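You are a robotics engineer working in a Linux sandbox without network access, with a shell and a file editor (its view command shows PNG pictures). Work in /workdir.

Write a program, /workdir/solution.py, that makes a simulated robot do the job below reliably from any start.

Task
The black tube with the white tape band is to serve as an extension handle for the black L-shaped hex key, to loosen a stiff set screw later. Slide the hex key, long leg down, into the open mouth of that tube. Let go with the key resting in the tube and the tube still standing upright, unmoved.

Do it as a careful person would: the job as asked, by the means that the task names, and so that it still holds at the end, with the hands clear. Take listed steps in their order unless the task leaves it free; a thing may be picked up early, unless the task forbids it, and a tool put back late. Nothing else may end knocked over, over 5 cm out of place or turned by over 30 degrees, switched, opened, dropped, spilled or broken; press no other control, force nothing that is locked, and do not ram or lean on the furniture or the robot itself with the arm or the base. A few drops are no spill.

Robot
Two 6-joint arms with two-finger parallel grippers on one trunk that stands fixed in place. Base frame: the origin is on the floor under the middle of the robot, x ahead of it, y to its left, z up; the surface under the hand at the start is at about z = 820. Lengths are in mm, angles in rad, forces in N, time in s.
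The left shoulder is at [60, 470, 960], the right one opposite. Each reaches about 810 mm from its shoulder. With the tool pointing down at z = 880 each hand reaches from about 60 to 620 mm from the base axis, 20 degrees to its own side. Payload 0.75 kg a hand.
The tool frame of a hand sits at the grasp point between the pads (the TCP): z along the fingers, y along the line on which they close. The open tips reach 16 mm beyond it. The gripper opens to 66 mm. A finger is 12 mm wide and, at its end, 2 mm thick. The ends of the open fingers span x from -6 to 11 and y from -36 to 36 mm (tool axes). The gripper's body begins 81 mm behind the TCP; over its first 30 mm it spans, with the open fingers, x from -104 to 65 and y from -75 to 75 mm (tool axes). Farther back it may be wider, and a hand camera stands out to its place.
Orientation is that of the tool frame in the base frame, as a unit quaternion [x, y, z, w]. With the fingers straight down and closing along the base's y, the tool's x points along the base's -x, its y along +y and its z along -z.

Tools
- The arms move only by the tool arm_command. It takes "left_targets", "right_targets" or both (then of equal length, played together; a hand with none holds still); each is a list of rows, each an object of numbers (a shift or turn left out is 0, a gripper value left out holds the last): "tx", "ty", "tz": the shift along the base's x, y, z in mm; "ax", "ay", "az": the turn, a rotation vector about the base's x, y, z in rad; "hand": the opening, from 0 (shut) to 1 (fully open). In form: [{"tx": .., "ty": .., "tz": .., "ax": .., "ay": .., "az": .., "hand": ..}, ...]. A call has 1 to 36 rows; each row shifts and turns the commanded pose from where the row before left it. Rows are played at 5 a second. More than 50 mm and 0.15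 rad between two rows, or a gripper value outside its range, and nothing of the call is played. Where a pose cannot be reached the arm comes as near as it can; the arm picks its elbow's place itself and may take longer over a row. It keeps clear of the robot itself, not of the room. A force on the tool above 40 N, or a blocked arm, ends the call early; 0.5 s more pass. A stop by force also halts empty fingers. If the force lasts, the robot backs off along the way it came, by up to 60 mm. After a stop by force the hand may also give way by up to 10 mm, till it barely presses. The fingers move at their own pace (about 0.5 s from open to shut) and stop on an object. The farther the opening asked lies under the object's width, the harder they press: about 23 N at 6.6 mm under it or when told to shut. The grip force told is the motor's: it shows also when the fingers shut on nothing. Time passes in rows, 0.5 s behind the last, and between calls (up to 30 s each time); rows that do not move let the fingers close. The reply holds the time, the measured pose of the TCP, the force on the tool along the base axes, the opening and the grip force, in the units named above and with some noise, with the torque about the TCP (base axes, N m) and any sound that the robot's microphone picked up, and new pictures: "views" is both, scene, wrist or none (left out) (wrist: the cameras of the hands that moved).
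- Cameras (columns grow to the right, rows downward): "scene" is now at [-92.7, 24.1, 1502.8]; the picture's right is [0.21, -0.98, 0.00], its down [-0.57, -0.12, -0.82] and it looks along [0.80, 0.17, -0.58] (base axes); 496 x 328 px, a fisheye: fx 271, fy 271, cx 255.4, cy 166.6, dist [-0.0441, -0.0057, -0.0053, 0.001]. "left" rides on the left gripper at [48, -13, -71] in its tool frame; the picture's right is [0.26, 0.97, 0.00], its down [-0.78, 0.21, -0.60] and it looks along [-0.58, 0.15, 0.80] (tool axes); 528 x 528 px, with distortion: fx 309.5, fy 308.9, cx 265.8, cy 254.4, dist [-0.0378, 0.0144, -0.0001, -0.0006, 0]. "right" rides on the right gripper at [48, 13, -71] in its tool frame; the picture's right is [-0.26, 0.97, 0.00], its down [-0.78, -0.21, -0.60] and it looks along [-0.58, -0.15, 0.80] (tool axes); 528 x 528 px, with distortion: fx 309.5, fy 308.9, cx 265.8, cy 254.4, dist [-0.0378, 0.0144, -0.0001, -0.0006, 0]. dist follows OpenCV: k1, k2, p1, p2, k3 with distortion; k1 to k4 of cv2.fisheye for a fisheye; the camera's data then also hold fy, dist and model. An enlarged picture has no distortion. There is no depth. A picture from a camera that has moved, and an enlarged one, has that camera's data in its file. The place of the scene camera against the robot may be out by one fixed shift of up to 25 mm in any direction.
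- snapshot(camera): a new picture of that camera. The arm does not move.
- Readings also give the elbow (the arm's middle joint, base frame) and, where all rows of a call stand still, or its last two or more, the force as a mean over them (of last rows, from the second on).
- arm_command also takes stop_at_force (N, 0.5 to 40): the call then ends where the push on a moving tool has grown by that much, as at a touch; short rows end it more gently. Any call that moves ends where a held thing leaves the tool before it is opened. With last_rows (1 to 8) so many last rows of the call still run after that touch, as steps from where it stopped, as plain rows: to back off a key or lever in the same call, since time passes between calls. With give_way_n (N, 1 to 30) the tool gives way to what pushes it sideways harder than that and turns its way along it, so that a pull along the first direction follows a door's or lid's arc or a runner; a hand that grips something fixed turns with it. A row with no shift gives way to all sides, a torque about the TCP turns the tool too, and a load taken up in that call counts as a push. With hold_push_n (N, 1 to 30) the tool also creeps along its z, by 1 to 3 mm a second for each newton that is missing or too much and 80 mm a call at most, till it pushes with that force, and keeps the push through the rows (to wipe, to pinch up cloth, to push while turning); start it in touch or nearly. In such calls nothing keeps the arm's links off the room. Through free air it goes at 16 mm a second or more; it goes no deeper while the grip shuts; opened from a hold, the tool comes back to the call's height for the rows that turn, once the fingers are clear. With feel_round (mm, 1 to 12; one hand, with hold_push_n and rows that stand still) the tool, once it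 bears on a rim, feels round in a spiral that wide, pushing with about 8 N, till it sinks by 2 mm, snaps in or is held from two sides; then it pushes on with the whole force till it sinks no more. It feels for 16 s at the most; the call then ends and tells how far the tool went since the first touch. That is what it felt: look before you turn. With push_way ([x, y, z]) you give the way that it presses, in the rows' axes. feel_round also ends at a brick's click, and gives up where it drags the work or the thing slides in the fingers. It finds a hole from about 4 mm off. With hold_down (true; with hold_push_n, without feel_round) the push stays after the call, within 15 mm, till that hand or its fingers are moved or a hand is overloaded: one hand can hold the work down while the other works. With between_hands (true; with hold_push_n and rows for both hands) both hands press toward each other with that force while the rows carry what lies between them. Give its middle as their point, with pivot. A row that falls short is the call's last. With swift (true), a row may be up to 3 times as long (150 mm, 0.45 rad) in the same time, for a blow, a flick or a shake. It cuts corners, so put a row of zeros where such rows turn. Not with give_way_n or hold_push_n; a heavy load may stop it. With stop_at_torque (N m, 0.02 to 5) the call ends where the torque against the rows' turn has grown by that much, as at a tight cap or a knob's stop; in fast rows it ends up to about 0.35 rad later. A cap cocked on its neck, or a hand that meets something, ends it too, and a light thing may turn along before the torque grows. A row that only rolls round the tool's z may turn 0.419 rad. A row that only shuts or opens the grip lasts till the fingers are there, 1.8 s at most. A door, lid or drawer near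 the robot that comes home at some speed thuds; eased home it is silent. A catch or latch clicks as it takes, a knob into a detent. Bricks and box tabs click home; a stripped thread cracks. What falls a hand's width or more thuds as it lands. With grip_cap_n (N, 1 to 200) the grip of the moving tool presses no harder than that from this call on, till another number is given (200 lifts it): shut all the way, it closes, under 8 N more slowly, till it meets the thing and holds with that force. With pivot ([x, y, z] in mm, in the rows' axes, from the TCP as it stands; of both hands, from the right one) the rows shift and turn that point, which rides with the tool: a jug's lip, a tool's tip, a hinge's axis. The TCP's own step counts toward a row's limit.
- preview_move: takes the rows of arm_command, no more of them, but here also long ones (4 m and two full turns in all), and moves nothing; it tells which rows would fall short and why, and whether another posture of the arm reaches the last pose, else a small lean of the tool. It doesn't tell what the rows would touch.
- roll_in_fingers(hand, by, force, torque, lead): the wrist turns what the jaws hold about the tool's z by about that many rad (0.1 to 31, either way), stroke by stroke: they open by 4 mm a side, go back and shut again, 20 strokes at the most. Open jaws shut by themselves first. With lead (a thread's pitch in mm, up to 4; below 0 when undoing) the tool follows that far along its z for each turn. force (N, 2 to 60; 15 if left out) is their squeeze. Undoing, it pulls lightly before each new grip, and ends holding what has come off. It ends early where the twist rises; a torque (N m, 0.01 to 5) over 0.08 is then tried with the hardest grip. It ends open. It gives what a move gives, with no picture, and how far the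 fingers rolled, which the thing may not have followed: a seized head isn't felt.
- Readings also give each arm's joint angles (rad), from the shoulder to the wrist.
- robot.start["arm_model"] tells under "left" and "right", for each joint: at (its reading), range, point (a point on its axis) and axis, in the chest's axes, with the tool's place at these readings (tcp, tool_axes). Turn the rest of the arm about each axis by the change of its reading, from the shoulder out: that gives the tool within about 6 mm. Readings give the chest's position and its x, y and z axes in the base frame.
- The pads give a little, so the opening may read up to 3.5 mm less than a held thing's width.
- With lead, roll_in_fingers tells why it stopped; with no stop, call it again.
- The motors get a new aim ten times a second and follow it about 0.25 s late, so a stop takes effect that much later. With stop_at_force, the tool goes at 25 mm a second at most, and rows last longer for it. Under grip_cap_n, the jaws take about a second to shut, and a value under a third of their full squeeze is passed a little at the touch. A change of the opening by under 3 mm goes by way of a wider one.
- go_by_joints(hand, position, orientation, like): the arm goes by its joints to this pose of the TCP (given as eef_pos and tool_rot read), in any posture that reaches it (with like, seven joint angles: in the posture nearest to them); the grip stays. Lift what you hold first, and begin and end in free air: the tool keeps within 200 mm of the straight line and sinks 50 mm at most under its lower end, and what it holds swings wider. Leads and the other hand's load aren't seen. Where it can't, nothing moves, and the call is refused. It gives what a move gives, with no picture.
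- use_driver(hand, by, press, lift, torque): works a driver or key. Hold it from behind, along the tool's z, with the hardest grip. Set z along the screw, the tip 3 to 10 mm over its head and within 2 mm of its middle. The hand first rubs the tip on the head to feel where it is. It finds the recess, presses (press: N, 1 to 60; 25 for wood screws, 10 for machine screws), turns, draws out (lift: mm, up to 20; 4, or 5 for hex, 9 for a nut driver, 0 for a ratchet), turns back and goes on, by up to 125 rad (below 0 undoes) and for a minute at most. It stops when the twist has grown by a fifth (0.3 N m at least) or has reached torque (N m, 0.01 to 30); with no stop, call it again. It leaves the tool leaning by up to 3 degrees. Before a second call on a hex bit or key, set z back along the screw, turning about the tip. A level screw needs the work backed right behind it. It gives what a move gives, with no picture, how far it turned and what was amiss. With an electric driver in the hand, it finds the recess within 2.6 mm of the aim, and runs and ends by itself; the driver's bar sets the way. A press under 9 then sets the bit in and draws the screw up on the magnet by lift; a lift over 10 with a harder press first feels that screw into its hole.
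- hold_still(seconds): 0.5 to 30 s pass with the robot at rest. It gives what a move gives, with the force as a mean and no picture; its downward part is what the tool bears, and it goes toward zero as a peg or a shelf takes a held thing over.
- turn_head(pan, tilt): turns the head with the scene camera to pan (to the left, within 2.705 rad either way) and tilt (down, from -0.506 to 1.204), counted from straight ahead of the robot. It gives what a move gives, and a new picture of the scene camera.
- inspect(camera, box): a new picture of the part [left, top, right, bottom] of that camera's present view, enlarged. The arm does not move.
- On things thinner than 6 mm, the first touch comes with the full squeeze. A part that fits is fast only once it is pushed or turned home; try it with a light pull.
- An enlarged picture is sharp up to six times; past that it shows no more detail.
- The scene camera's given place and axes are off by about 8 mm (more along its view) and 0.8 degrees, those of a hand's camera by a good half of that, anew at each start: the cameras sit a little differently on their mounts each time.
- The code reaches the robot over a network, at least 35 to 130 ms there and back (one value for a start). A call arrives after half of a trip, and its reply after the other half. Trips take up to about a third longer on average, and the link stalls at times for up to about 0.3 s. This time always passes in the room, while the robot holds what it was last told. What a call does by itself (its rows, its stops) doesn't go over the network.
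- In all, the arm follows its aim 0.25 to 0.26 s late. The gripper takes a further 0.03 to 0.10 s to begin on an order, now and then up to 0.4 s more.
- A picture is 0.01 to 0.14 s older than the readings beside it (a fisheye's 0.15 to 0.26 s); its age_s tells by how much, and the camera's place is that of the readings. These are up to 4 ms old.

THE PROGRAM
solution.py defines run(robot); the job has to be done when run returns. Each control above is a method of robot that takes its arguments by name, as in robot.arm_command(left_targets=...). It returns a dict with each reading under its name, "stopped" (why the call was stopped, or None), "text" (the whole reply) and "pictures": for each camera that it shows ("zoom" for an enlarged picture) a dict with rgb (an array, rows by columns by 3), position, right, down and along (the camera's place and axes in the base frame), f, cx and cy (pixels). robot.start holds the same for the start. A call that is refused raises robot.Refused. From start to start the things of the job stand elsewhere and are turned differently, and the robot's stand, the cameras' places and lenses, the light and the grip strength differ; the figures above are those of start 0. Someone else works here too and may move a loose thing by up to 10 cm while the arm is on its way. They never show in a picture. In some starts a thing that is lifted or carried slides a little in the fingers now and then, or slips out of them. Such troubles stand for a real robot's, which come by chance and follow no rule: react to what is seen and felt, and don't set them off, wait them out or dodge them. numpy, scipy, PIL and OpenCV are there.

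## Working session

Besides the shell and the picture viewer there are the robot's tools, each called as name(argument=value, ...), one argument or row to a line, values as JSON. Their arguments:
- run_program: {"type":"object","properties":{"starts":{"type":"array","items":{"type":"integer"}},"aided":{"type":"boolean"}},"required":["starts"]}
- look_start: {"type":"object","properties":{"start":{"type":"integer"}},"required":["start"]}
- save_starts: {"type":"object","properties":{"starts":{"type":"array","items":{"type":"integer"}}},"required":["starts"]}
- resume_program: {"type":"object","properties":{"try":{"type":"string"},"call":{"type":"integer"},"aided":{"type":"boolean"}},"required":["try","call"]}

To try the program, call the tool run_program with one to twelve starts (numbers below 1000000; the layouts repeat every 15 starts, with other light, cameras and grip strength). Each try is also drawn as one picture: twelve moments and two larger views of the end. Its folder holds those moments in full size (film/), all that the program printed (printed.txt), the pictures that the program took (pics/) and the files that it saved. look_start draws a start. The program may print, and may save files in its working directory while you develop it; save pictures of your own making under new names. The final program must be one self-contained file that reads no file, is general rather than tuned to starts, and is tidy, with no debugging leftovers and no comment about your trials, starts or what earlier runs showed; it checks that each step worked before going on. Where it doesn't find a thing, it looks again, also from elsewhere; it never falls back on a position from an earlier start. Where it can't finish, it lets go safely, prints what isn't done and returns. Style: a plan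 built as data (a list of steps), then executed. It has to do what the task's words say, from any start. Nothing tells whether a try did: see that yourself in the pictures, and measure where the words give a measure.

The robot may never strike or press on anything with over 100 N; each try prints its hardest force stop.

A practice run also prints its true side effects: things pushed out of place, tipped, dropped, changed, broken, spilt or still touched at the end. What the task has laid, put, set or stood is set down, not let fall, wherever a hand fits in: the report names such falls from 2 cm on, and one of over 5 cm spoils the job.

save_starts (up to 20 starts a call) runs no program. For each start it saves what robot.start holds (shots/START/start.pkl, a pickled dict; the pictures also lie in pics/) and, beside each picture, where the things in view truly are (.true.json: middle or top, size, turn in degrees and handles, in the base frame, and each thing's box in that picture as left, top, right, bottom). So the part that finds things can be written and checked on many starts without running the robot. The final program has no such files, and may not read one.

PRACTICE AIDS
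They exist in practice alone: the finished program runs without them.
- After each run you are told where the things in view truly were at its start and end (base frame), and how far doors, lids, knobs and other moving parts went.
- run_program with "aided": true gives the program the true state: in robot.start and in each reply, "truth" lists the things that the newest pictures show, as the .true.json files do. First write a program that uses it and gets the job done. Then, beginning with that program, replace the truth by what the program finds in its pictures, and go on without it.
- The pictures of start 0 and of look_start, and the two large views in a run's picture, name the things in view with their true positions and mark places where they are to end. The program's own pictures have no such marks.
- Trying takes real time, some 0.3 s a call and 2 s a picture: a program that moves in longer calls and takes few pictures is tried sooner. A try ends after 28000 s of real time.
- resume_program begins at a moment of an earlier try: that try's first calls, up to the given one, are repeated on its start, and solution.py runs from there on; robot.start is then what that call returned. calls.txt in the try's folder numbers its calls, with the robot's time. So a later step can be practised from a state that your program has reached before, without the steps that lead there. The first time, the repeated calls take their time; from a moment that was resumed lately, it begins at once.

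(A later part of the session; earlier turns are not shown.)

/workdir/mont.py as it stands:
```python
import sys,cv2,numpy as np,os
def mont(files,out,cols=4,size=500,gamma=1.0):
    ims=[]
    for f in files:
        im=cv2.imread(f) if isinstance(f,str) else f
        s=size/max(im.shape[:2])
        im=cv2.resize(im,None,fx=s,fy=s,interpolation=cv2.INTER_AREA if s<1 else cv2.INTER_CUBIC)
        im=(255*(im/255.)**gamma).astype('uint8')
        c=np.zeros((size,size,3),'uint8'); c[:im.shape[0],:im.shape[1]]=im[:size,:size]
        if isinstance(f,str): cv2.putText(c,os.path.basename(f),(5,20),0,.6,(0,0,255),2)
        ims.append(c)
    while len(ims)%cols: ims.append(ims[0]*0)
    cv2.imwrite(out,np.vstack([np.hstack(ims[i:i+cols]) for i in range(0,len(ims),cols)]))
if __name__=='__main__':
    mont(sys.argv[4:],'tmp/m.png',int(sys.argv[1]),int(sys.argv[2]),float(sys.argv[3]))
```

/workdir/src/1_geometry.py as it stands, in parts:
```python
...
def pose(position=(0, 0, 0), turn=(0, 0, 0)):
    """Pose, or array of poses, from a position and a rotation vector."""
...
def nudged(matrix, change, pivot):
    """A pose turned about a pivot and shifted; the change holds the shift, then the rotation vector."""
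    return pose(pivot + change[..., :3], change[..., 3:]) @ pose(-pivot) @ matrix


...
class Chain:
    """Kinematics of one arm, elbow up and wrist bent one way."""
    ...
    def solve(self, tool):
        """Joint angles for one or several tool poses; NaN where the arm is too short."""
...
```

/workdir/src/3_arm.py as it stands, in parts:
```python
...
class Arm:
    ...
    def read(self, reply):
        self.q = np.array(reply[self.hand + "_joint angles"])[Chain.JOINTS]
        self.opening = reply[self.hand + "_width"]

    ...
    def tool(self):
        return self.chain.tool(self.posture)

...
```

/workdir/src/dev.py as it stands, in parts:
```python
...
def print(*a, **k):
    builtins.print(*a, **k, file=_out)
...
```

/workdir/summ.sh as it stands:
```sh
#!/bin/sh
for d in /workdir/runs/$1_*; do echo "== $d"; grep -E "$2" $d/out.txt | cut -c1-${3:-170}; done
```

run_program(
  starts=[0,3,6,7,8,9,10,13,14],
  aided=true,
)

```text
start 0: the program ran to its end; ended at 61 s after 47 calls; force stops 0; side effects: none; picture: runs/017_start0/film.png
truly, at the start (base frame, mm): hex key middle [345.0, 95.0, 822.0], turned -23.0 degrees; short tube top [427.0, -85.0, 831.0], turned 129.0 degrees; white-taped tube middle [427.0, -85.0, 896.0], turned 129.0 degrees; gauge plunger middle [600.0, -500.0, 1096.0], slid to -0.0 (shut 0.0, open 45.0)
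truly, at the end (base frame, mm): hex key middle [447.0, -85.0, 931.0], turned -179.0 degrees; short tube top [427.0, -85.0, 831.0], turned 129.0 degrees; red cap middle [361.0, 629.0, 830.0], turned -90.0 degrees; gauge plunger middle [600.0, -500.0, 1096.0], slid to -0.0 (shut 0.0, open 45.0); red cap middle [361.0, 675.0, 830.0], turned -90.0 degrees; red cap middle [408.0, 655.0, 830.0], turned -90.0 degrees; cap tray middle [385.0, 675.0, 829.0], turned -90.0 degrees; red cap middle [361.0, 721.0, 830.0], turned -90.0 degrees; red cap middle [408.0, 701.0, 830.0], turned -90.0 degrees; check scale middle [385.0, -730.0, 829.0], turned -90.0 degrees; red cap middle [611.0, -642.0, 987.0], turned -90.0 degrees; check scale tare button middle [299.0, -785.0, 839.0], slid to -0.0 (shut 0.0, open 2.0); capped black tube middle [611.0, -642.0, 908.0], turned -90.0 degrees; red cap middle [611.0, -704.0, 987.0], turned -20.0 degrees; white-taped tube middle [427.0, -85.0, 896.0], turned 129.0 degrees
truly, parts that move: gauge plunger slides from 0 (shut) to 45 (open) mm: -0 at the start, -0 to -0 on the way, -0 at the end; reset button slides from 0 (shut) to 4 (open) mm: -0 at the start, -0 to -0 on the way, -0 at the end; cycle button slides from 0 (shut) to 4 (open) mm: -0 at the start, -0 to -0 on the way, -0 at the end; check scale tare button slides from 0 (shut) to 2 (open) mm: -0 at the start, -0 to -0 on the way, -0 at the end

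start 3: the program ran to its end; ended at 59 s after 46 calls; force stops 0; side effects: none; picture: runs/017_start3/film.png
truly, at the start (base frame, mm): hex key middle [370.0, 273.0, 822.0], turned -16.0 degrees; short tube top [409.0, -141.0, 831.0], turned -174.0 degrees; white-taped tube middle [409.0, -141.0, 896.0], turned -174.0 degrees
truly, at the end (base frame, mm): hex key middle [429.0, -140.0, 931.0], turned 180.0 degrees; short tube top [409.0, -141.0, 831.0], turned -174.0 degrees; gauge plunger middle [550.0, -450.0, 1096.0], slid to -0.0 (shut 0.0, open 45.0); red cap middle [311.0, 679.0, 830.0], turned -90.0 degrees; red cap middle [561.0, -592.0, 987.0], turned -90.0 degrees; check scale middle [335.0, -680.0, 829.0], turned -90.0 degrees; red cap middle [358.0, 705.0, 830.0], turned -90.0 degrees; red cap middle [311.0, 725.0, 830.0], turned -90.0 degrees; check scale tare button middle [249.0, -735.0, 839.0], slid to -0.0 (shut 0.0, open 2.0); red cap middle [561.0, -654.0, 987.0], turned -20.0 degrees; cap tray middle [335.0, 725.0, 829.0], turned -90.0 degrees; capped black tube middle [561.0, -592.0, 908.0], turned -90.0 degrees; red cap middle [358.0, 751.0, 830.0], turned -90.0 degrees; red cap middle [311.0, 771.0, 830.0], turned -90.0 degrees; white-taped tube middle [409.0, -141.0, 896.0], turned -174.0 degrees; capped black tube middle [561.0, -654.0, 908.0], turned -20.0 degrees
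truly, parts that move: gauge plunger slides from 0 (shut) to 45 (open) mm: -0 at the start, -0 to -0 on the way, -0 at the end; reset button slides from 0 (shut) to 4 (open) mm: -0 at the start, -0 to -0 on the way, -0 at the end; check scale tare button slides from 0 (shut) to 2 (open) mm: -0 at the start, -0 to -0 on the way, -0 at the end

start 6: the program ran to its end; ended at 72 s after 50 calls; force stops 0; side effects: none; picture: runs/017_start6/film.png
truly, at the start (base frame, mm): hex key middle [294.0, 21.0, 822.0], turned 57.0 degrees; short tube top [465.0, -178.0, 831.0], turned 142.0 degrees; white-taped tube middle [465.0, -178.0, 896.0], turned 142.0 degrees; gauge plunger middle [550.0, -500.0, 1096.0], slid to -0.0 (shut 0.0, open 45.0)
truly, at the end (base frame, mm): hex key middle [484.0, -173.0, 931.0], turned -159.0 degrees; short tube top [465.0, -178.0, 831.0], turned 142.0 degrees; gauge plunger middle [550.0, -500.0, 1096.0], slid to -0.0 (shut 0.0, open 45.0); red cap middle [311.0, 629.0, 830.0], turned -90.0 degrees; red cap middle [358.0, 655.0, 830.0], turned -90.0 degrees; red cap middle [311.0, 675.0, 830.0], turned -90.0 degrees; cap tray middle [335.0, 675.0, 829.0], turned -90.0 degrees; red cap middle [358.0, 701.0, 830.0], turned -90.0 degrees; red cap middle [311.0, 721.0, 830.0], turned -90.0 degrees; red cap middle [561.0, -642.0, 987.0], turned -90.0 degrees; check scale middle [335.0, -730.0, 829.0], turned -90.0 degrees; white-taped tube middle [465.0, -178.0, 896.0], turned 142.0 degrees; capped black tube middle [561.0, -642.0, 908.0], turned -90.0 degrees; red cap middle [561.0, -704.0, 987.0], turned -20.0 degrees; check scale tare button middle [249.0, -785.0, 839.0], slid to -0.0 (shut 0.0, open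 2.0); emergency stop button middle [607.0, 640.0, 905.0], slid to 0.0 (shut 0.0, open 8.0)
truly, parts that move: gauge plunger slides from 0 (shut) to 45 (open) mm: -0 at the start, -0 to -0 on the way, -0 at the end; reset button slides from 0 (shut) to 4 (open) mm: -0 at the start, -0 to -0 on the way, -0 at the end; emergency stop button slides from 0 (shut) to 8 (open) mm: 0 at the start, 0 to 0 on the way, 0 at the end; check scale tare button slides from 0 (shut) to 2 (open) mm: -0 at the start, -0 to -0 on the way, -0 at the end

start 7: the program ran to its end; ended at 103 s after 76 calls; force stops 0; side effects: none; picture: runs/017_start7/film.png
truly, at the start (base frame, mm): hex key middle [370.0, 143.0, 822.0], turned -3.0 degrees; short tube top [479.0, 132.0, 831.0], turned 6.0 degrees; white-taped tube middle [479.0, 132.0, 896.0], turned 6.0 degrees
truly, at the end (base frame, mm): hex key middle [496.0, 144.0, 931.0], turned -144.0 degrees; short tube top [479.0, 132.0, 831.0], turned 6.0 degrees; gauge plunger middle [600.0, -450.0, 1096.0], slid to -0.0 (shut 0.0, open 45.0); red cap middle [361.0, 679.0, 830.0], turned -90.0 degrees; check scale middle [385.0, -680.0, 829.0], turned -90.0 degrees; check scale tare button middle [299.0, -735.0, 839.0], slid to -0.0 (shut 0.0, open 2.0); red cap middle [361.0, 725.0, 830.0], turned -90.0 degrees; red cap middle [408.0, 705.0, 830.0], turned -90.0 degrees; cap tray middle [385.0, 725.0, 829.0], turned -90.0 degrees; red cap middle [611.0, -592.0, 987.0], turned -90.0 degrees; red cap middle [361.0, 771.0, 830.0], turned -90.0 degrees; red cap middle [408.0, 751.0, 830.0], turned -90.0 degrees; red cap middle [611.0, -654.0, 987.0], turned -20.0 degrees; capped black tube middle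 [611.0, -592.0, 908.0], turned -90.0 degrees; white-taped tube middle [479.0, 132.0, 896.0], turned 6.0 degrees
truly, parts that move: gauge plunger slides from 0 (shut) to 45 (open) mm: -0 at the start, -0 to -0 on the way, -0 at the end; check scale tare button slides from 0 (shut) to 2 (open) mm: -0 at the start, -0 to -0 on the way, -0 at the end

start 8: the program ran to its end; ended at 67 s after 61 calls; force stops 0; side effects: none; picture: runs/017_start8/film.png
truly, at the start (base frame, mm): hex key middle [514.0, 182.0, 822.0], turned 173.0 degrees; short tube top [322.0, -21.0, 831.0], turned 92.0 degrees; white-taped tube middle [322.0, -21.0, 896.0], turned 92.0 degrees
truly, at the end (base frame, mm): hex key middle [340.0, -31.0, 931.0], turned 148.0 degrees; short tube top [322.0, -21.0, 831.0], turned 92.0 degrees; gauge plunger middle [550.0, -500.0, 1096.0], slid to -0.0 (shut 0.0, open 45.0); red cap middle [311.0, 629.0, 830.0], turned -90.0 degrees; red cap middle [358.0, 655.0, 830.0], turned -90.0 degrees; red cap middle [311.0, 675.0, 830.0], turned -90.0 degrees; cap tray middle [335.0, 675.0, 829.0], turned -90.0 degrees; red cap middle [358.0, 701.0, 830.0], turned -90.0 degrees; red cap middle [311.0, 721.0, 830.0], turned -90.0 degrees; red cap middle [561.0, -642.0, 987.0], turned -90.0 degrees; check scale middle [335.0, -730.0, 829.0], turned -90.0 degrees; capped black tube middle [561.0, -642.0, 908.0], turned -90.0 degrees; red cap middle [561.0, -704.0, 987.0], turned -20.0 degrees; rubber stamp middle [440.0, 772.0, 859.0], turned -90.0 degrees; emergency stop button middle [607.0, 640.0, 905.0], slid to 0.0 (shut 0.0, open 8.0); capped black tube middle [561.0, -704.0, 908.0], turned -20.0 degrees
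truly, parts that move: emergency stop button slides from 0 (shut) to 8 (open) mm: 0 at the start, 0 to 0 on the way, 0 at the end; gauge plunger slides from 0 (shut) to 45 (open) mm: -0 at the start, -0 to -0 on the way, -0 at the end; check scale tare button slides from 0 (shut) to 2 (open) mm: -0 at the start, -0 to -0 on the way, -0 at the end

start 9: the program ran to its end; ended at 101 s after 76 calls; force stops 0; side effects: none; picture: runs/017_start9/film.png
truly, at the start (base frame, mm): hex key middle [546.0, 147.0, 822.0], turned -9.0 degrees; short tube top [433.0, 5.0, 831.0], turned 49.0 degrees; white-taped tube middle [433.0, 5.0, 896.0], turned 49.0 degrees
truly, at the end (base frame, mm): hex key middle [452.0, 9.0, 931.0], turned -171.0 degrees; short tube top [433.0, 5.0, 831.0], turned 49.0 degrees; gauge plunger middle [600.0, -450.0, 1096.0], slid to -0.0 (shut 0.0, open 45.0); red cap middle [361.0, 679.0, 830.0], turned -90.0 degrees; check scale middle [385.0, -680.0, 829.0], turned -90.0 degrees; check scale tare button middle [299.0, -735.0, 839.0], slid to -0.0 (shut 0.0, open 2.0); red cap middle [361.0, 725.0, 830.0], turned -90.0 degrees; red cap middle [408.0, 705.0, 830.0], turned -90.0 degrees; cap tray middle [385.0, 725.0, 829.0], turned -90.0 degrees; red cap middle [611.0, -592.0, 987.0], turned -90.0 degrees; red cap middle [408.0, 751.0, 830.0], turned -90.0 degrees; red cap middle [361.0, 771.0, 830.0], turned -90.0 degrees; red cap middle [611.0, -654.0, 987.0], turned -20.0 degrees; capped black tube middle [611.0, -592.0, 908.0], turned -90.0 degrees
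truly, parts that move: gauge plunger slides from 0 (shut) to 45 (open) mm: -0 at the start, -0 to -0 on the way, -0 at the end; emergency stop button slides from 0 (shut) to 8 (open) mm: 0 at the start, 0 to 0 on the way, 0 at the end; check scale tare button slides from 0 (shut) to 2 (open) mm: -0 at the start, -0 to -0 on the way, -0 at the end

start 10: the program ran to its end; ended at 141 s after 109 calls; force stops 0; side effects: none; picture: runs/017_start10/film.png
truly, at the start (base frame, mm): hex key middle [404.0, 237.0, 822.0], turned 43.0 degrees; short tube top [436.0, -158.0, 831.0], turned 151.0 degrees; white-taped tube middle [436.0, -158.0, 896.0], turned 151.0 degrees
truly, at the end (base frame, mm): hex key middle [455.0, -155.0, 931.0], turned -179.0 degrees; short tube top [436.0, -158.0, 831.0], turned 151.0 degrees; gauge plunger middle [550.0, -500.0, 1096.0], slid to -0.0 (shut 0.0, open 45.0); red cap middle [311.0, 629.0, 830.0], turned -90.0 degrees; red cap middle [358.0, 655.0, 830.0], turned -90.0 degrees; red cap middle [311.0, 675.0, 830.0], turned -90.0 degrees; cap tray middle [335.0, 675.0, 829.0], turned -90.0 degrees; red cap middle [358.0, 701.0, 830.0], turned -90.0 degrees; red cap middle [311.0, 721.0, 830.0], turned -90.0 degrees; red cap middle [561.0, -642.0, 987.0], turned -90.0 degrees; check scale middle [335.0, -730.0, 829.0], turned -90.0 degrees; white-taped tube middle [436.0, -158.0, 896.0], turned 151.0 degrees; capped black tube middle [561.0, -642.0, 908.0], turned -90.0 degrees; red cap middle [561.0, -704.0, 987.0], turned -20.0 degrees; emergency stop button middle [607.0, 640.0, 905.0], slid to 0.0 (shut 0.0, open 8.0); capped black tube middle [561.0, -704.0, 908.0], turned -20.0 degrees
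truly, parts that move: gauge plunger slides from 0 (shut) to 45 (open) mm: -0 at the start, -0 to -0 on the way, -0 at the end; emergency stop button slides from 0 (shut) to 8 (open) mm: 0 at the start, 0 to 0 on the way, 0 at the end; reset button slides from 0 (shut) to 4 (open) mm: -0 at the start, -0 to -0 on the way, -0 at the end

start 13: the program ran to its end; ended at 99 s after 77 calls; force stops 0; side effects: none; picture: runs/017_start13/film.png
truly, at the start (base frame, mm): hex key middle [478.0, 53.0, 822.0], turned 95.0 degrees; short tube top [397.0, 33.0, 831.0], turned -169.0 degrees; white-taped tube middle [397.0, 33.0, 896.0], turned -169.0 degrees
truly, at the end (base frame, mm): hex key middle [416.0, 36.0, 931.0], turned -174.0 degrees; short tube top [397.0, 33.0, 831.0], turned -169.0 degrees; red cap middle [361.0, 629.0, 830.0], turned -90.0 degrees; red cap middle [361.0, 675.0, 830.0], turned -90.0 degrees; gauge plunger middle [600.0, -500.0, 1096.0], slid to -0.0 (shut 0.0, open 45.0); red cap middle [408.0, 655.0, 830.0], turned -90.0 degrees; cap tray middle [385.0, 675.0, 829.0], turned -90.0 degrees; red cap middle [361.0, 721.0, 830.0], turned -90.0 degrees; red cap middle [408.0, 701.0, 830.0], turned -90.0 degrees; check scale middle [385.0, -730.0, 829.0], turned -90.0 degrees; red cap middle [611.0, -642.0, 987.0], turned -90.0 degrees; check scale tare button middle [299.0, -785.0, 839.0], slid to -0.0 (shut 0.0, open 2.0); capped black tube middle [611.0, -642.0, 908.0], turned -90.0 degrees; red cap middle [611.0, -704.0, 987.0], turned -20.0 degrees
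truly, parts that move: reset button slides from 0 (shut) to 4 (open) mm: -0 at the start, -0 to -0 on the way, -0 at the end; cycle button slides from 0 (shut) to 4 (open) mm: -0 at the start, -0 to -0 on the way, -0 at the end; gauge plunger slides from 0 (shut) to 45 (open) mm: -0 at the start, -0 to -0 on the way, -0 at the end; check scale tare button slides from 0 (shut) to 2 (open) mm: -0 at the start, -0 to -0 on the way, -0 at the end

start 14: the program ran to its end; ended at 128 s after 108 calls; force stops 0; side effects: none; picture: runs/017_start14/film.png
truly, at the start (base frame, mm): hex key middle [283.0, 220.0, 822.0], turned -51.0 degrees; short tube top [312.0, 61.0, 831.0], turned -128.0 degrees; white-taped tube middle [312.0, 61.0, 896.0], turned -128.0 degrees; red cap middle [311.0, 679.0, 830.0], turned -90.0 degrees; red cap middle [358.0, 705.0, 830.0], turned -90.0 degrees
truly, at the end (base frame, mm): hex key middle [331.0, 53.0, 931.0], turned 157.0 degrees; short tube top [312.0, 61.0, 831.0], turned -128.0 degrees; gauge plunger middle [550.0, -450.0, 1096.0], slid to -0.0 (shut 0.0, open 45.0); red cap middle [311.0, 679.0, 830.0], turned -90.0 degrees; red cap middle [561.0, -592.0, 987.0], turned -90.0 degrees; check scale middle [335.0, -680.0, 829.0], turned -90.0 degrees; red cap middle [358.0, 705.0, 830.0], turned -90.0 degrees; red cap middle [311.0, 725.0, 830.0], turned -90.0 degrees; check scale tare button middle [249.0, -735.0, 839.0], slid to -0.0 (shut 0.0, open 2.0); red cap middle [561.0, -654.0, 987.0], turned -20.0 degrees; cap tray middle [335.0, 725.0, 829.0], turned -90.0 degrees; capped black tube middle [561.0, -592.0, 908.0], turned -90.0 degrees; red cap middle [358.0, 751.0, 830.0], turned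 -90.0 degrees; red cap middle [311.0, 771.0, 830.0], turned -90.0 degrees; capped black tube middle [561.0, -654.0, 908.0], turned -20.0 degrees; red cap middle [561.0, -716.0, 987.0], turned 50.0 degrees
truly, parts that move: gauge plunger slides from 0 (shut) to 45 (open) mm: -0 at the start, -0 to -0 on the way, -0 at the end; check scale tare button slides from 0 (shut) to 2 (open) mm: -0 at the start, -0 to -0 on the way, -0 at the end
```

```bash
cd /workdir && ./summ.sh 017 "Setback|Done|Not done|#|The tube|end " 200; echo; cat runs/017_start10/out.txt | cut -c1-190
```

```text
== /workdir/runs/017_start0
47 end key [447.3 -87.1 930. ] tube [430.2 -84.4] true [447.0, -85.0, 931.0] [427.0, -85.0, 896.0] [-3.  -3.9 -0.6]
Done: the key hangs in the upright tube.
== /workdir/runs/017_start10
Setback at 'close in on the key': the key has been moved.
Setback at 'take the key': the key is not in the fingers.
  #36 arm_command stopped in row 2 (left hand): the held thing left the tool; the commanded pose is now the measured one
Setback at 'free the hands': stopped in row 2 (left hand): the held thing left the tool; the commanded pose is now the measured one.
  #55 arm_command stopped in row 7 (left hand): the held thing left the tool; the commanded pose is now the measured one
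Setback at 'take the key': stopped in row 7 (left hand): the held thing left the tool; the commanded pose is now the measured one.
109 end key [ 442.  -156.9  929.9] tube [ 426.4 -159.4] true [455.0, -155.0, 931.0] [436.0, -158.0, 896.0] [-0.6 -2.  -0.2]
Done: the key hangs in the upright tube.
== /workdir/runs/017_start13
77 end key [422.2  28.1 929.8] tube [406.9  26.8] true [416.0, 36.0, 931.0] [397.0, 33.0, 896.0] [-0.2 -2.2 -0.4]
Done: the key hangs in the upright tube.
== /workdir/runs/017_start14
Setback at 'close in on the key': the key has been moved.
Setback at 'take the key': the fingers missed the key.
108 end key [318.7  55.6 930. ] tube [302.1  61.6] true [331.0, 53.0, 931.0] [312.0, 61.0, 896.0] [ 0.3 -0.7 -1.4]
Done: the key hangs in the upright tube.
== /workdir/runs/017_start3
46 end key [ 420.4 -145.   929.9] tube [ 403.8 -144.5] true [429.0, -140.0, 931.0] [409.0, -141.0, 896.0] [-0.3 -7.4 -0.5]
Done: the key hangs in the upright tube.
== /workdir/runs/017_start6
50 end key [ 473.8 -180.8  930.1] tube [ 457.9 -184.4] true [484.0, -173.0, 931.0] [465.0, -178.0, 896.0] [ 3.1 -0.1 -0.3]
Done: the key hangs in the upright tube.
== /workdir/runs/017_start7
76 end key [502.4 138.3 930.1] tube [486.4 128.3] true [496.0, 144.0, 931.0] [479.0, 132.0, 896.0] [-1.6 -2.5 -0.1]
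Done: the key hangs in the upright tube.
== /workdir/runs/017_start8
Setback at 'close in on the key': the key has been moved.
61 end key [341.  -31.4 929.9] tube [325.6 -24.5] true [340.0, -31.0, 931.0] [322.0, -21.0, 896.0] [ 1.1  0.4 -1.4]
Done: the key hangs in the upright tube.
== /workdir/runs/017_start9
76 end key [450.4  10.7 930. ] tube [433.2   8.9] true [452.0, 9.0, 931.0] [433.0, 5.0, 896.0] [-1.6  0.   0.4]
Done: the key hangs in the upright tube.

1 t1 STEP make room for the view
5 t11 STEP free the hands
5 t11 STEP find the tube and the key
7 found key [405.3 244.9 822.5] tube [ 432.9 -150.8] true [404.0, 237.0, 822.0] [436.0, -158.0, 896.0] False
7 t11 STEP hover over the key
11 hover left direct head hand [403. 239.] tube [ 429. -155.] true [404.0, 237.0] [436.0, -158.0]
11 t18 STEP close in on the key
Setback at 'close in on the key': the key has been moved.
15 t23 STEP hover over the key
19 hover left direct head hand [329. 189.] tube [ 427. -155.] true [333.0, 186.0] [436.0, -158.0]
23 hover left direct head hand [328. 189.] tube [ 426. -155.] true [333.0, 186.0] [436.0, -158.0]
23 t29 STEP close in on the key
31 take err [-0.6 -0.2  8.2] off [-0.1 -0.2  0.3  0.1  0.7 -1.5]
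31 t37 STEP take the key
32 touch [0.1 0.5 0.1]
Setback at 'take the key': the key is not in the fingers.
35 t43 STEP free the hands
  #36 arm_command stopped in row 2 (left hand): the held thing left the tool; the commanded pose is now the measured one
Setback at 'free the hands': stopped in row 2 (left hand): the held thing left the tool; the commanded pose is now the measured one.
36 t44 STEP free the hands
37 t49 STEP find the tube and the key
39 found key [320.1 197.5 822.4] tube [ 427.2 -157. ] true [324.0, 196.0, 822.0] [436.0, -158.0, 896.0] False
39 t49 STEP hover over the key
43 hover left direct head hand [320. 197.] tube [ 427. -157.] true [324.0, 196.0] [436.0, -158.0]
43 t57 STEP close in on the key
51 take err [-0.3  1.   8.2] off [-0.2 -0.1  0.3  0.1  0.7 -1.6]
51 t66 STEP take the key
52 touch [-0.3 -0.5 -0.4]
  #55 arm_command stopped in row 7 (left hand): the held thing left the tool; the commanded pose is now the measured one
Setback at 'take the key': stopped in row 7 (left hand): the held thing left the tool; the commanded pose is now the measured one.
55 t72 STEP free the hands
58 t81 STEP find the tube and the key
60 found key [315.2 203.7 822.4] tube [ 427.3 -157.3] true [319.0, 202.0, 822.0] [436.0, -158.0, 896.0] False
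60 t81 STEP hover over the key
64 hover left direct head hand [315. 204.] tube [ 427. -157.] true [319.0, 202.0] [436.0, -158.0]
64 t89 STEP close in on the key
72 take err [-0.6  0.3  8. ] off [-0.2 -0.1  0.3  0.2  0.6 -1.7]
72 t96 STEP take the key
73 touch [ 0.  -0.2  0.2]
78 t102 watch - hyp 0/2 1.00 (123 120) w4.4 grip [ 2.9  0.  13.7] roll -0.2 piv 0.2 e-t [ 5.5 -0.2 -0.7] tilt 2 1
78 t102 STEP shift the key if it lies awkwardly
78 t102 STEP hang the key beside the tube
82 t111 watch T hyp 0/2 0.91 (123 118) w4.4 grip [ 2.9  0.  13.7] roll -0.4 piv 0.3 e-t [ 0.6  0.  -0.7] tilt 87 88
82 t111 STEP aim at the mouth
85 t116 watch - hyp 0/2 0.84 (111 106) w4.4 grip [ 3.   0.  13.7] roll -0.5 piv 0.2 e-t [ 3.  -0.4 -2.3] tilt 89 89
     steer 106.1 [-0.3 -1.  -7.2] [-1.7  1.2]
88 t118 watch - hyp 0/2 0.83 (108 103) w4.4 grip [ 3.   0.  13.7] roll -0.4 piv 0.2 e-t [ 3.  -1.4 -2.7] tilt 89 89
     steer 106.1 [-0.5 -3.1 -9.6] [-1.6 -0.8]
91 t120 watch - hyp 0/2 0.82 (105 100) w4.4 grip [ 3.   0.  13.7] roll -0.4 piv 0.3 e-t [ 3.8 -1.1 -3.2] tilt 88 89
     steer 106.1 [ -0.5  -2.1 -15. ] [-1.9  0.6]
94 t122 watch - hyp 0/2 0.82 (108 103) w4.4 grip [ 3.   0.  13.7] roll -0.4 piv 0.2 e-t [ 4.1 -1.8 -3.4] tilt 89 90
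     steer 106.1 [-1.7  0.1 -1.3] [-2.1  1. ]
94 t122 STEP slide the key in
97 t124 watch - hyp 0/2 0.83 (98 92) w4.4 grip [ 3.   0.  13.7] roll -0.4 piv 0.2 e-t [ 2.9 -1.5 -3.3] tilt 90 90
     steer 66 [-3.5  1.8 12.7] [-2.8  1.8]
100 t126 watch T hyp 0/2 0.73 (38 38) w4.4 grip [ 3.1  0.  13.4] roll -0.5 piv 0.3 e-t [ 1.  -0.8  0.7] tilt 89 90
     steer 24 [-4.2  1.9  2.7] [-3.9  3. ]
103 t128 watch T hyp 0/2 1.00 (9 5) w4.4 grip [ 3.1  0.  13.4] roll -0.5 piv 0.4 e-t [-0.2 -1.  -1.6] tilt 89 90
     steer 2.5 [-1.1 -0.3 -2. ] [-1.4  1. ]
103 t128 STEP let go
105 t133 STEP move the hands clear
106 t139 STEP check the result
109 end key [ 442.  -156.9  929.9] tube [ 426.4 -159.4] true [455.0, -155.0, 931.0] [436.0, -158.0, 896.0] [-0.6 -2.  -0.2]
Done: the key hangs in the upright tube.
```

```bash
cd /workdir && cat runs/017_start14/out.txt | cut -c1-190
```

```text
1 t2 STEP make room for the view
5 t11 STEP free the hands
5 t11 STEP find the tube and the key
7 found key [271.9 230.6 822.5] tube [300.1  70.8] true [283.0, 220.0, 822.0] [312.0, 61.0, 896.0] False
7 t11 STEP hover over the key
11 hover left direct head hand [274. 221.] tube [302.  61.] true [283.0, 220.0] [312.0, 61.0]
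11 t17 STEP close in on the key
Setback at 'close in on the key': the key has been moved.
17 t23 STEP hover over the key
21 hover left direct head hand [308. 137.] tube [302.  63.] true [317.0, 135.0] [312.0, 61.0]
25 hover left shift head hand [308. 137.] tube [302.  63.] true [317.0, 135.0] [312.0, 61.0]
25 t31 STEP close in on the key
33 take err [4.2 3.1 7. ] off [ 0.5 -0.4  0.4 -1.6  1.9 -0.7]
33 t39 STEP take the key
35 touch [-2.2 -0.4 -2.8]
Setback at 'take the key': the fingers missed the key.
38 t45 STEP free the hands
40 t51 STEP find the tube and the key
42 found key [275.2 130.2 822.4] tube [303.7  64.5] true [283.0, 127.0, 822.0] [312.0, 61.0, 896.0] False
42 t51 STEP hover over the key
46 hover left shift head hand [276. 130.] tube [304.  64.] true [283.0, 127.0] [312.0, 61.0]
46 t58 STEP close in on the key
54 take err [0.2 2.  7.5] off [ 0.4 -0.4  0.4 -1.1  2.  -0.8]
54 t66 STEP take the key
56 touch [ 0.7 -0.1 -0.6]
61 t73 watch - hyp 0/2 1.00 (115 110) w4.1 grip [ 79.5 -29.3  36.3] roll -14.9 piv 55.3 e-t [ 1.3  0.8 -2.7] tilt 1 0
61 t73 STEP shift the key if it lies awkwardly
64 t76 watch - hyp 0/2 1.00 (116 111) w4.1 grip [ 79.3 -29.2  36.6] roll -15.1 piv 57.4 e-t [ 0.9 -0.8 -1.7] tilt 0 1
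69 t84 STEP hover over the key
73 hover left direct head hand [353. 205.] tube [302.  62.] true [363.0, 204.0] [312.0, 61.0]
73 t88 STEP close in on the key
81 take err [0.6 1.2 8.3] off [ 0.8 -0.2  0.3 -1.1  2.  -0.6]
81 t95 STEP take the key
82 touch [-0.6 -0.3 -0.3]
87 t100 watch - hyp 0/2 1.00 (153 148) w4.3 grip [ 3.7  0.1 14. ] roll -0.1 piv -0.2 e-t [ 1.2 -0.1 -2.1] tilt 1 1
87 t100 STEP shift the key if it lies awkwardly
87 t100 STEP hang the key beside the tube
90 t106 watch T hyp 0/2 0.91 (125 120) w4.3 grip [ 3.8  0.1 14.3] roll -0.7 piv -0.3 e-t [ 0.9 -0.2 -1.6] tilt 89 89
90 t106 STEP aim at the mouth
93 t111 watch - hyp 0/2 0.87 (114 109) w4.3 grip [ 3.8  0.1 14.3] roll -0.7 piv -0.3 e-t [ 2.5  0.4 -1.7] tilt 89 89
     steer 106.1 [ 0.7  0.8 -3.6] [0.4 1.9]
93 t111 STEP slide the key in
96 t113 watch T hyp 0/2 0.83 (85 79) w4.3 grip [ 3.8  0.1 14.3] roll -0.8 piv -0.3 e-t [ 0.3 -0.4  0.7] tilt 90 90
     steer 66 [-2.4  0.2 -0.1] [-2.7  0.9]
99 t116 watch T hyp 0/2 0.67 (33 30) w4.3 grip [ 3.8  0.2 14.3] roll -0.7 piv -0.5 e-t [0.1 0.2 0.4] tilt 90 90
     steer 24 [-0.5  1.9 -1.3] [-1.1  2.3]
102 t118 watch T hyp 0/2 1.00 (17 12) w4.3 grip [ 3.8  0.2 14.3] roll -0.7 piv -0.5 e-t [-0.4  0.3  0.2] tilt 90 89
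     steer 2.5 [ 0.6 -0.  -0.2] [0.8 0.6]
102 t118 STEP let go
104 t122 STEP move the hands clear
105 t126 STEP check the result
108 end key [318.7  55.6 930. ] tube [302.1  61.6] true [331.0, 53.0, 931.0] [312.0, 61.0, 896.0] [ 0.3 -0.7 -1.4]
Done: the key hangs in the upright tube.
```

```bash
cd /workdir && cat viewlog.py | head -30; cat > lg.py <<'EOF'
import pickle, sys, numpy as np
np.set_printoptions(precision=1, suppress=True, linewidth=220)
log = pickle.load(open(f'runs/{sys.argv[1]}/log.pkl','rb')); a, b = int(sys.argv[2]), int(sys.argv[3]); h = sys.argv[4] if len(sys.argv) > 4 else 'left'
for i in range(a, min(b+1, len(log))):
    name, kw, r = log[i]
    rows = kw.get(h+'_targets')
    tk = [t for t in r.get('truth', []) if t['name']=='hex key']
    print(i, name, len(rows) if rows else '', np.array([sum(x[k] for x in rows) for k in ('tx','ty','tz')]) if rows else '', rows and rows[-1].get('hand'), 't%.1f' % r.get('time_s', -1), np.array(r.get(h+'_eef_pos', [0.])), 'F', np.array(r.get(h+'_force', [0.])), 'w', r.get(h+'_width'), r.get(h+'_grasp_force'), tk and (tk[0]['centre'], tk[0].get('turn'), tk[0].get('tilt')), [l for l in r['text'].split('\n') if l.startswith('sound') and 'none' not in l], r.get('stopped') or '')
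EOF
python lg.py 017_start10 30 57; python lg.py 017_start10 72 78; echo; python lg.py 017_start14 25 42
```

```text
exec(open('dev_off.py').read())
from mont import mont
run, picks = sys.argv[1], sys.argv[2:]
log = pickle.load(open(f'runs/{run}/log.pkl', 'rb'))
ims = []; pic = None
for i, (name, kw, r) in enumerate(log):
    if name == 'snapshot': pic = r['pictures'][kw['camera']]; n = i
    if name == 'tube':
        v = View(pic).at(kw['view']).without(*(finger_body(kw['opening'], s, 55) for s in (1, -1)))
        a = draw(v.within(kw['hold']), key_outline, pic['rgb'])
        b = draw(v.without(*(place(kw['hold'], l) for l in KEY_LEGS)).within(kw['tube']), tube_outline, (255*(a[..., ::-1]/255)**(1/.7)).astype('uint8'))
        cv2.putText(b, '%d w%.1f' % (n, kw['opening']), (5, 520), 0, .7, (0, 255, 255), 2)
        ims.append(b[:400])
if picks: ims = [ims[int(p)] for p in picks]
while len(ims) % 3: ims.append(ims[0]*0)
cv2.imwrite('tmp/m.png', np.vstack([np.hstack(ims[i:i+3]) for i in range(0, len(ims), 3)]))
print([(i, r['left_width'], r['left_grasp_force']) for i, (n, k, r) in enumerate(log) if n == 'arm_command'][8:])
30 arm_command 4 [ -0.3   0.7 -21.8] None t36.9 [357.4 223.1 845.2] F [ 1.7 -1.2  6.2] w 18.4 0.0 ([333.0, 186.0, 822.0], None, 0) [] 
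31 snapshot   None t-1.0 [0.] F [0.] w None None ([333.0, 186.0, 822.0], None, 0) [] 
32 arm_command 4 [  0.1  -0.1 -10.6] None t38.5 [357.4 223.2 836.3] F [ 2.  -1.3 16. ] w 18.2 0.1 ([333.0, 186.0, 822.0], None, 0) [] 
33 arm_command 1 [ 3.  -3.2  9.8] None t39.3 [357.4 223.3 836.4] F [-3.2  2.9  1.6] w 18.3 1.0 ([333.0, 186.0, 822.0], None, 0) [] 
34 arm_command 2 [0. 0. 0.] 0.0 t40.6 [357.5 223.1 836.5] F [-2.3  2.9  0.4] w 4.3 33.7 ([333.0, 185.0, 823.0], None, 0) [] 
35 arm_command 7 [ 1.9 -1.6 46.3] None t42.6 [358.4 222.6 872.4] F [ -0.2  -0.3 -10.1] w 0.0 23.0 ([324.0, 196.0, 822.0], None, 0) [] 
36 arm_command 7 [-2.4  2.1 60.5] None t43.5 [358.7 222.3 872.6] F [ 6.1 -5.5  1.2] w 0.0 23.7 ([324.0, 196.0, 822.0], None, 0) [] stopped in row 2 (left hand): the held thing left the tool; the commanded pose is now the measured one
37 arm_command 26 [-97.6 228.  210.6] None t49.3 [ 263.8  447.4 1081.5] F [ 2.5 -1.4 -8.2] w 0.0 23.0 ([324.0, 196.0, 822.0], None, 0) [] 
38 inspect   None t-1.0 [0.] F [0.] w None None ([324.0, 196.0, 822.0], None, 0) [] 
39 inspect   None t-1.0 [0.] F [0.] w None None ([324.0, 196.0, 822.0], None, 0) [] 
40 arm_command 25 [  86.4 -214.7  -77.3] None t57.1 [ 346.6  236.9 1008.8] F [-9.6  9.  -2.5] w 0.0 22.9 ([324.0, 196.0, 822.0], None, 0) [] 
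41 snapshot   None t-1.0 [0.] F [0.] w None None ([324.0, 196.0, 822.0], None, 0) [] 
42 inspect   None t-1.0 [0.] F [0.] w None None ([324.0, 196.0, 822.0], None, 0) [] 
43 inspect   None t-1.0 [0.] F [0.] w None None ([324.0, 196.0, 822.0], None, 0) [] 
44 arm_command 7 [  -2.1   -0.  -113.3] None t60.2 [347.1 234.4 899.1] F [ 1.6 -1.1  5.8] w 0.0 23.4 ([324.0, 196.0, 822.0], None, 0) [] 
45 arm_command 2 [0. 0. 0.] 0.2727272727272727 t61.9 [347.3 234.2 898.6] F [ 5.2 -4.6  2.5] w 18.1 0.0 ([324.0, 196.0, 822.0], None, 0) [] 
46 inspect   None t-1.0 [0.] F [0.] w None None ([324.0, 196.0, 822.0], None, 0) [] 
47 snapshot   None t-1.0 [0.] F [0.] w None None ([324.0, 196.0, 822.0], None, 0) [] 
48 arm_command 5 [  0.7   2.4 -32. ] None t63.9 [347.  236.  866.7] F [ 0.7 -2.4  5.8] w 18.1 0.0 ([324.0, 196.0, 822.0], None, 0) [] 
49 snapshot   None t-1.0 [0.] F [0.] w None None ([324.0, 196.0, 822.0], None, 0) [] 
50 arm_command 4 [ -0.7  -1.1 -21.9] None t65.5 [347.  235.8 845.2] F [ 2.4 -1.1  6.1] w 18.1 0.0 ([324.0, 196.0, 822.0], None, 0) [] 
51 snapshot   None t-1.0 [0.] F [0.] w None None ([324.0, 196.0, 822.0], None, 0) [] 
52 arm_command 4 [  0.1   0.3 -10.8] None t67.2 [347.2 235.5 836.8] F [ 0.5  0.  14.2] w 17.8 0.0 ([324.0, 196.0, 822.0], None, 0) [] 
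53 arm_command 1 [ 2.6 -1.4  9.8] None t68.0 [347.2 235.6 836.9] F [ 3.7 -2.4  1.7] w 18.4 0.1 ([324.0, 196.0, 822.0], None, 0) [] 
54 arm_command 2 [0. 0. 0.] 0.0 t69.2 [347.1 235.4 837. ] F [ 3.1 -3.1  0.9] w 4.3 33.2 ([324.0, 196.0, 822.0], None, 0) [] 
55 arm_command 7 [ 0.9 -0.9 44.6] None t71.8 [345.6 237.1 872.4] F [-3.2  3.1 -2.5] w 0.0 25.2 ([319.0, 202.0, 822.0], None, 0) [] stopped in row 7 (left hand): the held thing left the tool; the commanded pose is now the measured one
56 arm_command 8 [ 0.2  0.9 70.4] None t74.0 [345.1 237.9 932.3] F [-0.2 -1.9 -8.6] w 0.0 25.0 ([319.0, 202.0, 822.0], None, 0) [] 
57 arm_command 2 [0. 0. 0.] 0.2727272727272727 t75.2 [345.3 237.7 935.2] F [ 1.6 -2.2 -6.2] w 18.0 0.0 ([319.0, 202.0, 822.0], None, 0) [] 
72 snapshot   None t-1.0 [0.] F [0.] w None None ([319.0, 202.0, 822.0], None, 0) [] 
73 arm_command 4 [ -0.4  -1.5 -10.5] None t97.9 [342.7 240.8 836.6] F [ 1.8  0.5 14.4] w 18.0 0.1 ([319.0, 202.0, 822.0], None, 0) [] 
74 arm_command 1 [ 3.6 -1.8 10.7] None t98.8 [342.7 240.8 836.7] F [ 8.3 -6.4  3.7] w 18.2 0.3 ([319.0, 202.0, 822.0], None, 0) [] 
75 arm_command 2 [0. 0. 0.] 0.0 t100.0 [342.5 240.  836.9] F [ 0.4 -1.7  0.2] w 4.4 33.2 ([319.0, 201.0, 823.0], None, 0) [] 
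76 arm_command 7 [ 1.4 -1.8 46.1] None t102.0 [342.1 240.7 875.5] F [  0.4   0.  -10.4] w 4.4 33.3 ([319.0, 202.0, 862.0], None, 1) [] 
77 snapshot   None t-1.0 [0.] F [0.] w None None ([319.0, 202.0, 862.0], None, 1) [] 
78 inspect   None t-1.0 [0.] F [0.] w None None ([319.0, 202.0, 862.0], None, 1) [] 

25 inspect   None t-1.0 [0.] F [0.] w None None ([317.0, 135.0, 822.0], None, 0) [] 
26 arm_command 7 [-42.2 -33.8 -96.4] None t34.3 [385.3 130.2 888.5] F [ 3.5 -1.   6.2] w 17.8 0.2 ([317.0, 135.0, 822.0], None, 0) [] 
27 arm_command 2 [0. 0. 0.] 0.2727272727272727 t35.3 [385.1 130.1 888. ] F [ 3.8 -1.5  5.6] w 17.8 0.1 ([317.0, 135.0, 822.0], None, 0) [] 
28 inspect   None t-1.0 [0.] F [0.] w None None ([317.0, 135.0, 822.0], None, 0) [] 
29 snapshot   None t-1.0 [0.] F [0.] w None None ([317.0, 135.0, 822.0], None, 0) [] 
30 arm_command 5 [-10.3  -8.2 -28.5] None t37.2 [374.9 121.9 860.4] F [ 3.  -1.3  4.7] w 17.8 0.0 ([317.0, 135.0, 822.0], None, 0) [] 
31 snapshot   None t-1.0 [0.] F [0.] w None None ([317.0, 135.0, 822.0], None, 0) [] 
32 arm_command 4 [ -8.3  -6.8 -19. ] None t38.7 [367.8 115.3 841.5] F [ 4.3 -1.9  4.6] w 17.8 0.0 ([317.0, 135.0, 822.0], None, 0) [] 
33 snapshot   None t-1.0 [0.] F [0.] w None None ([317.0, 135.0, 822.0], None, 0) [] 
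34 arm_command 4 [-3.4 -2.  -9.5] None t40.3 [366.7 114.3 835.5] F [11.5 -2.8 15.1] w 18.8 2.1 ([317.0, 135.0, 822.0], None, 0) [] 
35 arm_command 3 [ 0.2  0.4 -2.2] None t41.5 [366.7 114.2 835.5] F [10.8 -1.5 17.2] w 19.0 3.2 ([317.0, 135.0, 822.0], None, 0) [] 
36 arm_command 1 [ 6.1  0.4 14.1] None t42.3 [366.6 114.4 835.6] F [-1.1  2.4  1.9] w 18.5 1.9 ([317.0, 135.0, 822.0], None, 0) [] 
37 arm_command 2 [0. 0. 0.] 0.0 t43.5 [366.7 114.5 835.8] F [-3.   1.9  1.3] w 0.0 23.5 ([283.0, 127.0, 822.0], None, 0) [] 
38 arm_command 2 [0. 0. 0.] 0.2727272727272727 t45.1 [366.8 114.4 835.8] F [-2.8  2.1  1.3] w 18.1 0.0 ([283.0, 127.0, 822.0], None, 0) [] 
39 arm_command 7 [23.7 18.8 64. ] None t47.1 [387.5 132.7 885.1] F [-2.1  0.4 -8.2] w 18.1 0.2 ([283.0, 127.0, 822.0], None, 0) [] 
40 arm_command 18 [-131.1  316.6  168.6] None t51.3 [ 263.4  443.  1075.4] F [ 9.6 -1.1  5.2] w 18.1 0.0 ([283.0, 127.0, 822.0], None, 0) [] 
41 inspect   None t-1.0 [0.] F [0.] w None None ([283.0, 127.0, 822.0], None, 0) [] 
42 inspect   None t-1.0 [0.] F [0.] w None None ([283.0, 127.0, 822.0], None, 0) [] 
```

```bash
cd /workdir && cat > o8.py <<'EOF'
exec(open('dev_off.py').read())
np.set_printoptions(precision=1, suppress=True, linewidth=220)
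dbg = lambda *a: None
log = pickle.load(open(f'runs/{sys.argv[1]}/log.pkl','rb')); a, b = int(sys.argv[2]), int(sys.argv[3]); h = 'left'
ch = Chain(log[0][2], h)
q = np.array(log[0][2][h+'_joint angles'])[Chain.JOINTS]; told = ch.tool(q); aim = q
for i, (name, kw, r) in enumerate(log):
    if name == 'go_by_joints' and kw['hand'] == h:
        told = pose(kw['position'], Rotation.from_quat(kw['orientation']).as_rotvec())
    rows = kw.get(h+'_targets')
    if not rows: continue
    q0, aim0 = q, ch.solve(told)
    first = None
    for x in rows:
        told = nudged(told, np.array([x[k] for k in ('tx','ty','tz','ax','ay','az')]), told[:3,3])
        if first is None: first = ch.solve(told)
    q = np.array(r[h+'_joint angles'])[Chain.JOINTS]
    aim = ch.solve(told)
    if r['stopped']: told = ch.tool(q)
    if a <= i <= b: print(i, len(rows), 'daim', 1e3*(aim-aim0), 'dq', 1e3*(q-q0), 'lead', 1e3*(aim-q), 'z %.1f' % r[h+'_eef_pos'][2])
EOF
python o8.py 017_start10 76 104; echo; python o8.py 016_start12 27 54
```

```text
76 7 daim [   2.  -106.6  -32.4   -1.   103.6    3. ] dq [  0. -93. -23.   0.  96.   0.] lead [ -0.  -19.1  -9.8  -2.1   7.9   1.1] z 875.5
79 36 daim [  137.2   455.7  -442.8  2169.9  -115.  -3656.5] dq [  128.   447.  -468.  2113.   -98. -3600.] lead [  9.2 -10.4  15.4  54.8  -9.1 -55.4] z 991.8
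80 1 daim [  16.6   20.3  -26.3   62.    -2.9 -104.3] dq [  15.   21.  -24.   68.   -7. -112.] lead [ 10.8 -11.   13.1  48.8  -5.  -47.8] z 994.3
83 19 daim [  -9.2  186.  -629.8 -425.6 -191.4  571.8] dq [  -3.  202. -658. -441. -171.  595.] lead [  4.6 -27.   41.2  64.1 -25.3 -71. ] z 1077.9
86 2 daim [  6.6 -37.   18.1  20.3  -4.1 -25.1] dq [  5.   4.   0.   8.  -9. -12.] lead [  6.1 -68.1  59.4  76.4 -20.4 -84.1] z 1075.9
89 3 daim [ -1.7 -13.5  22.4  11.3  -1.8 -15.1] dq [  0.  -4.  21.  20.  -1. -24.] lead [  4.4 -77.6  60.8  67.7 -21.2 -75.1] z 1069.9
92 3 daim [  0.1 -20.8   3.9   6.9  -0.8  -5.2] dq [  0. -22.  10.  15.  -2. -13.] lead [  4.6 -76.4  54.7  59.7 -20.  -67.3] z 1084.3
95 5 daim [  -0.2   67.7   64.3  132.8   39.  -165.9] dq [   0.   14.   68.  124.   26. -158.] lead [  4.4 -22.7  51.   68.4  -7.  -75.2] z 1057.7
98 7 daim [  -0.5   75.2   34.1  107.5   38.3 -138. ] dq [   0.   69.   49.  121.   30. -158.] lead [  3.9 -16.5  36.2  55.    1.3 -55.2] z 1002.8
101 4 daim [ -3.2  52.8 -25.6  47.1  15.6 -58. ] dq [ -2.  56. -21.  33.  17. -40.] lead [  2.7 -19.7  31.5  69.   -0.  -73.2] z 976.8
104 2 daim [0. 0. 0. 0. 0. 0.] dq [ 0.  0.  0. -2.  2. -1.] lead [  2.7 -19.7  31.5  71.   -2.  -72.2] z 976.8

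28 36 daim [  19.8 -132.5  453.6 1724.4 -499.6 1604.2] dq [  14. -133.  438. 1712. -488. 1602.] lead [  7.1 -48.2   1.8  12.3 -10.    1.2] z 980.7
29 12 daim [ 146.9   39.4   11.9  516.7 -148.6  479.9] dq [ 150.    0.   24.  514. -154.  484.] lead [  4.   -8.8 -10.3  15.   -4.6  -2.9] z 1012.5
32 18 daim [ -17.7  280.1 -775.  -638.5 -129.5  804.9] dq [ -12.  264. -735. -601. -133.  773.] lead [ -1.7   7.2 -50.3 -22.6  -1.1  29. ] z 1079.8
35 2 daim [  -1.5   34.8 -128.  -263.8   42.1  269.3] dq [  -4.   50. -158. -281.   40.  293.] lead [  0.8  -7.9 -20.3  -5.4   1.    5.3] z 1082.3
38 5 daim [   6.3  -62.2  177.2  207.6  -37.2 -250.7] dq [   0.  -17.  137.  175.  -24. -220.] lead [  7.1 -53.2  20.   27.3 -12.2 -25.3] z 1053.1
41 2 daim [  7.7 -14.6  47.4  46.4 -39.7 -63.2] dq [ 11. -11.  69.  69. -44. -83.] lead [  3.8 -56.8  -1.6   4.6  -7.9  -5.5] z 1036.5
44 2 daim [  2.7 -13.2  14.9  17.8 -13.9 -21.5] dq [  5. -21.  27.  28. -17. -35.] lead [  1.6 -48.9 -13.7  -5.6  -4.8   8. ] z 1041.9
47 5 daim [  -3.4   85.8   62.9  177.5   16.5 -206.3] dq [   0.   51.   39.  152.    7. -180.] lead [ -1.8 -14.1  10.3  20.    4.7 -18.3] z 1002.5
50 3 daim [  3.   20.   25.   76.5   6.6 -86.6] dq [   0.   14.   37.   88.    7. -100.] lead [ 1.2 -8.1 -1.8  8.5  4.3 -4.9] z 984.7
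53 2 daim [0. 0. 0. 0. 0. 0.] dq [  0.   2.   5.   8.   2. -10.] lead [  1.2 -10.1  -6.8   0.5   2.3   5.1] z 982.1
54 8 daim [ -60.  -256.6  412.7  204.5  124.4 -278.6] dq [ -56. -211.  394.  182.  115. -251.] lead [ -2.8 -55.7  11.9  23.   11.7 -22.4] z 987.8
```

```bash
cd /workdir && ls runs/017_start14/sees | head -40 && python mont.py 3 520 1.0 runs/017_start14/sees/029_left.jpg runs/017_start14/sees/031_left.jpg runs/017_start14/sees/033_left.jpg runs/017_start14/sees/050_left.jpg runs/017_start14/sees/052_left.jpg runs/017_start14/sees/054_left.jpg
```

```text
007_head.jpg
010_head.jpg
010_left.jpg
011_head.jpg
011_left.jpg
014_head.jpg
015_left.jpg
017_left.jpg
020_head.jpg
020_left.jpg
021_head.jpg
021_left.jpg
024_head.jpg
024_left.jpg
025_head.jpg
025_left.jpg
028_head.jpg
029_left.jpg
031_left.jpg
033_left.jpg
042_head.jpg
045_head.jpg
045_left.jpg
046_head.jpg
046_left.jpg
049_head.jpg
050_left.jpg
052_left.jpg
054_left.jpg
061_head.jpg
061_left.jpg
064_head.jpg
064_left.jpg
072_head.jpg
072_left.jpg
073_head.jpg
073_left.jpg
076_head.jpg
077_left.jpg
079_left.jpg
```

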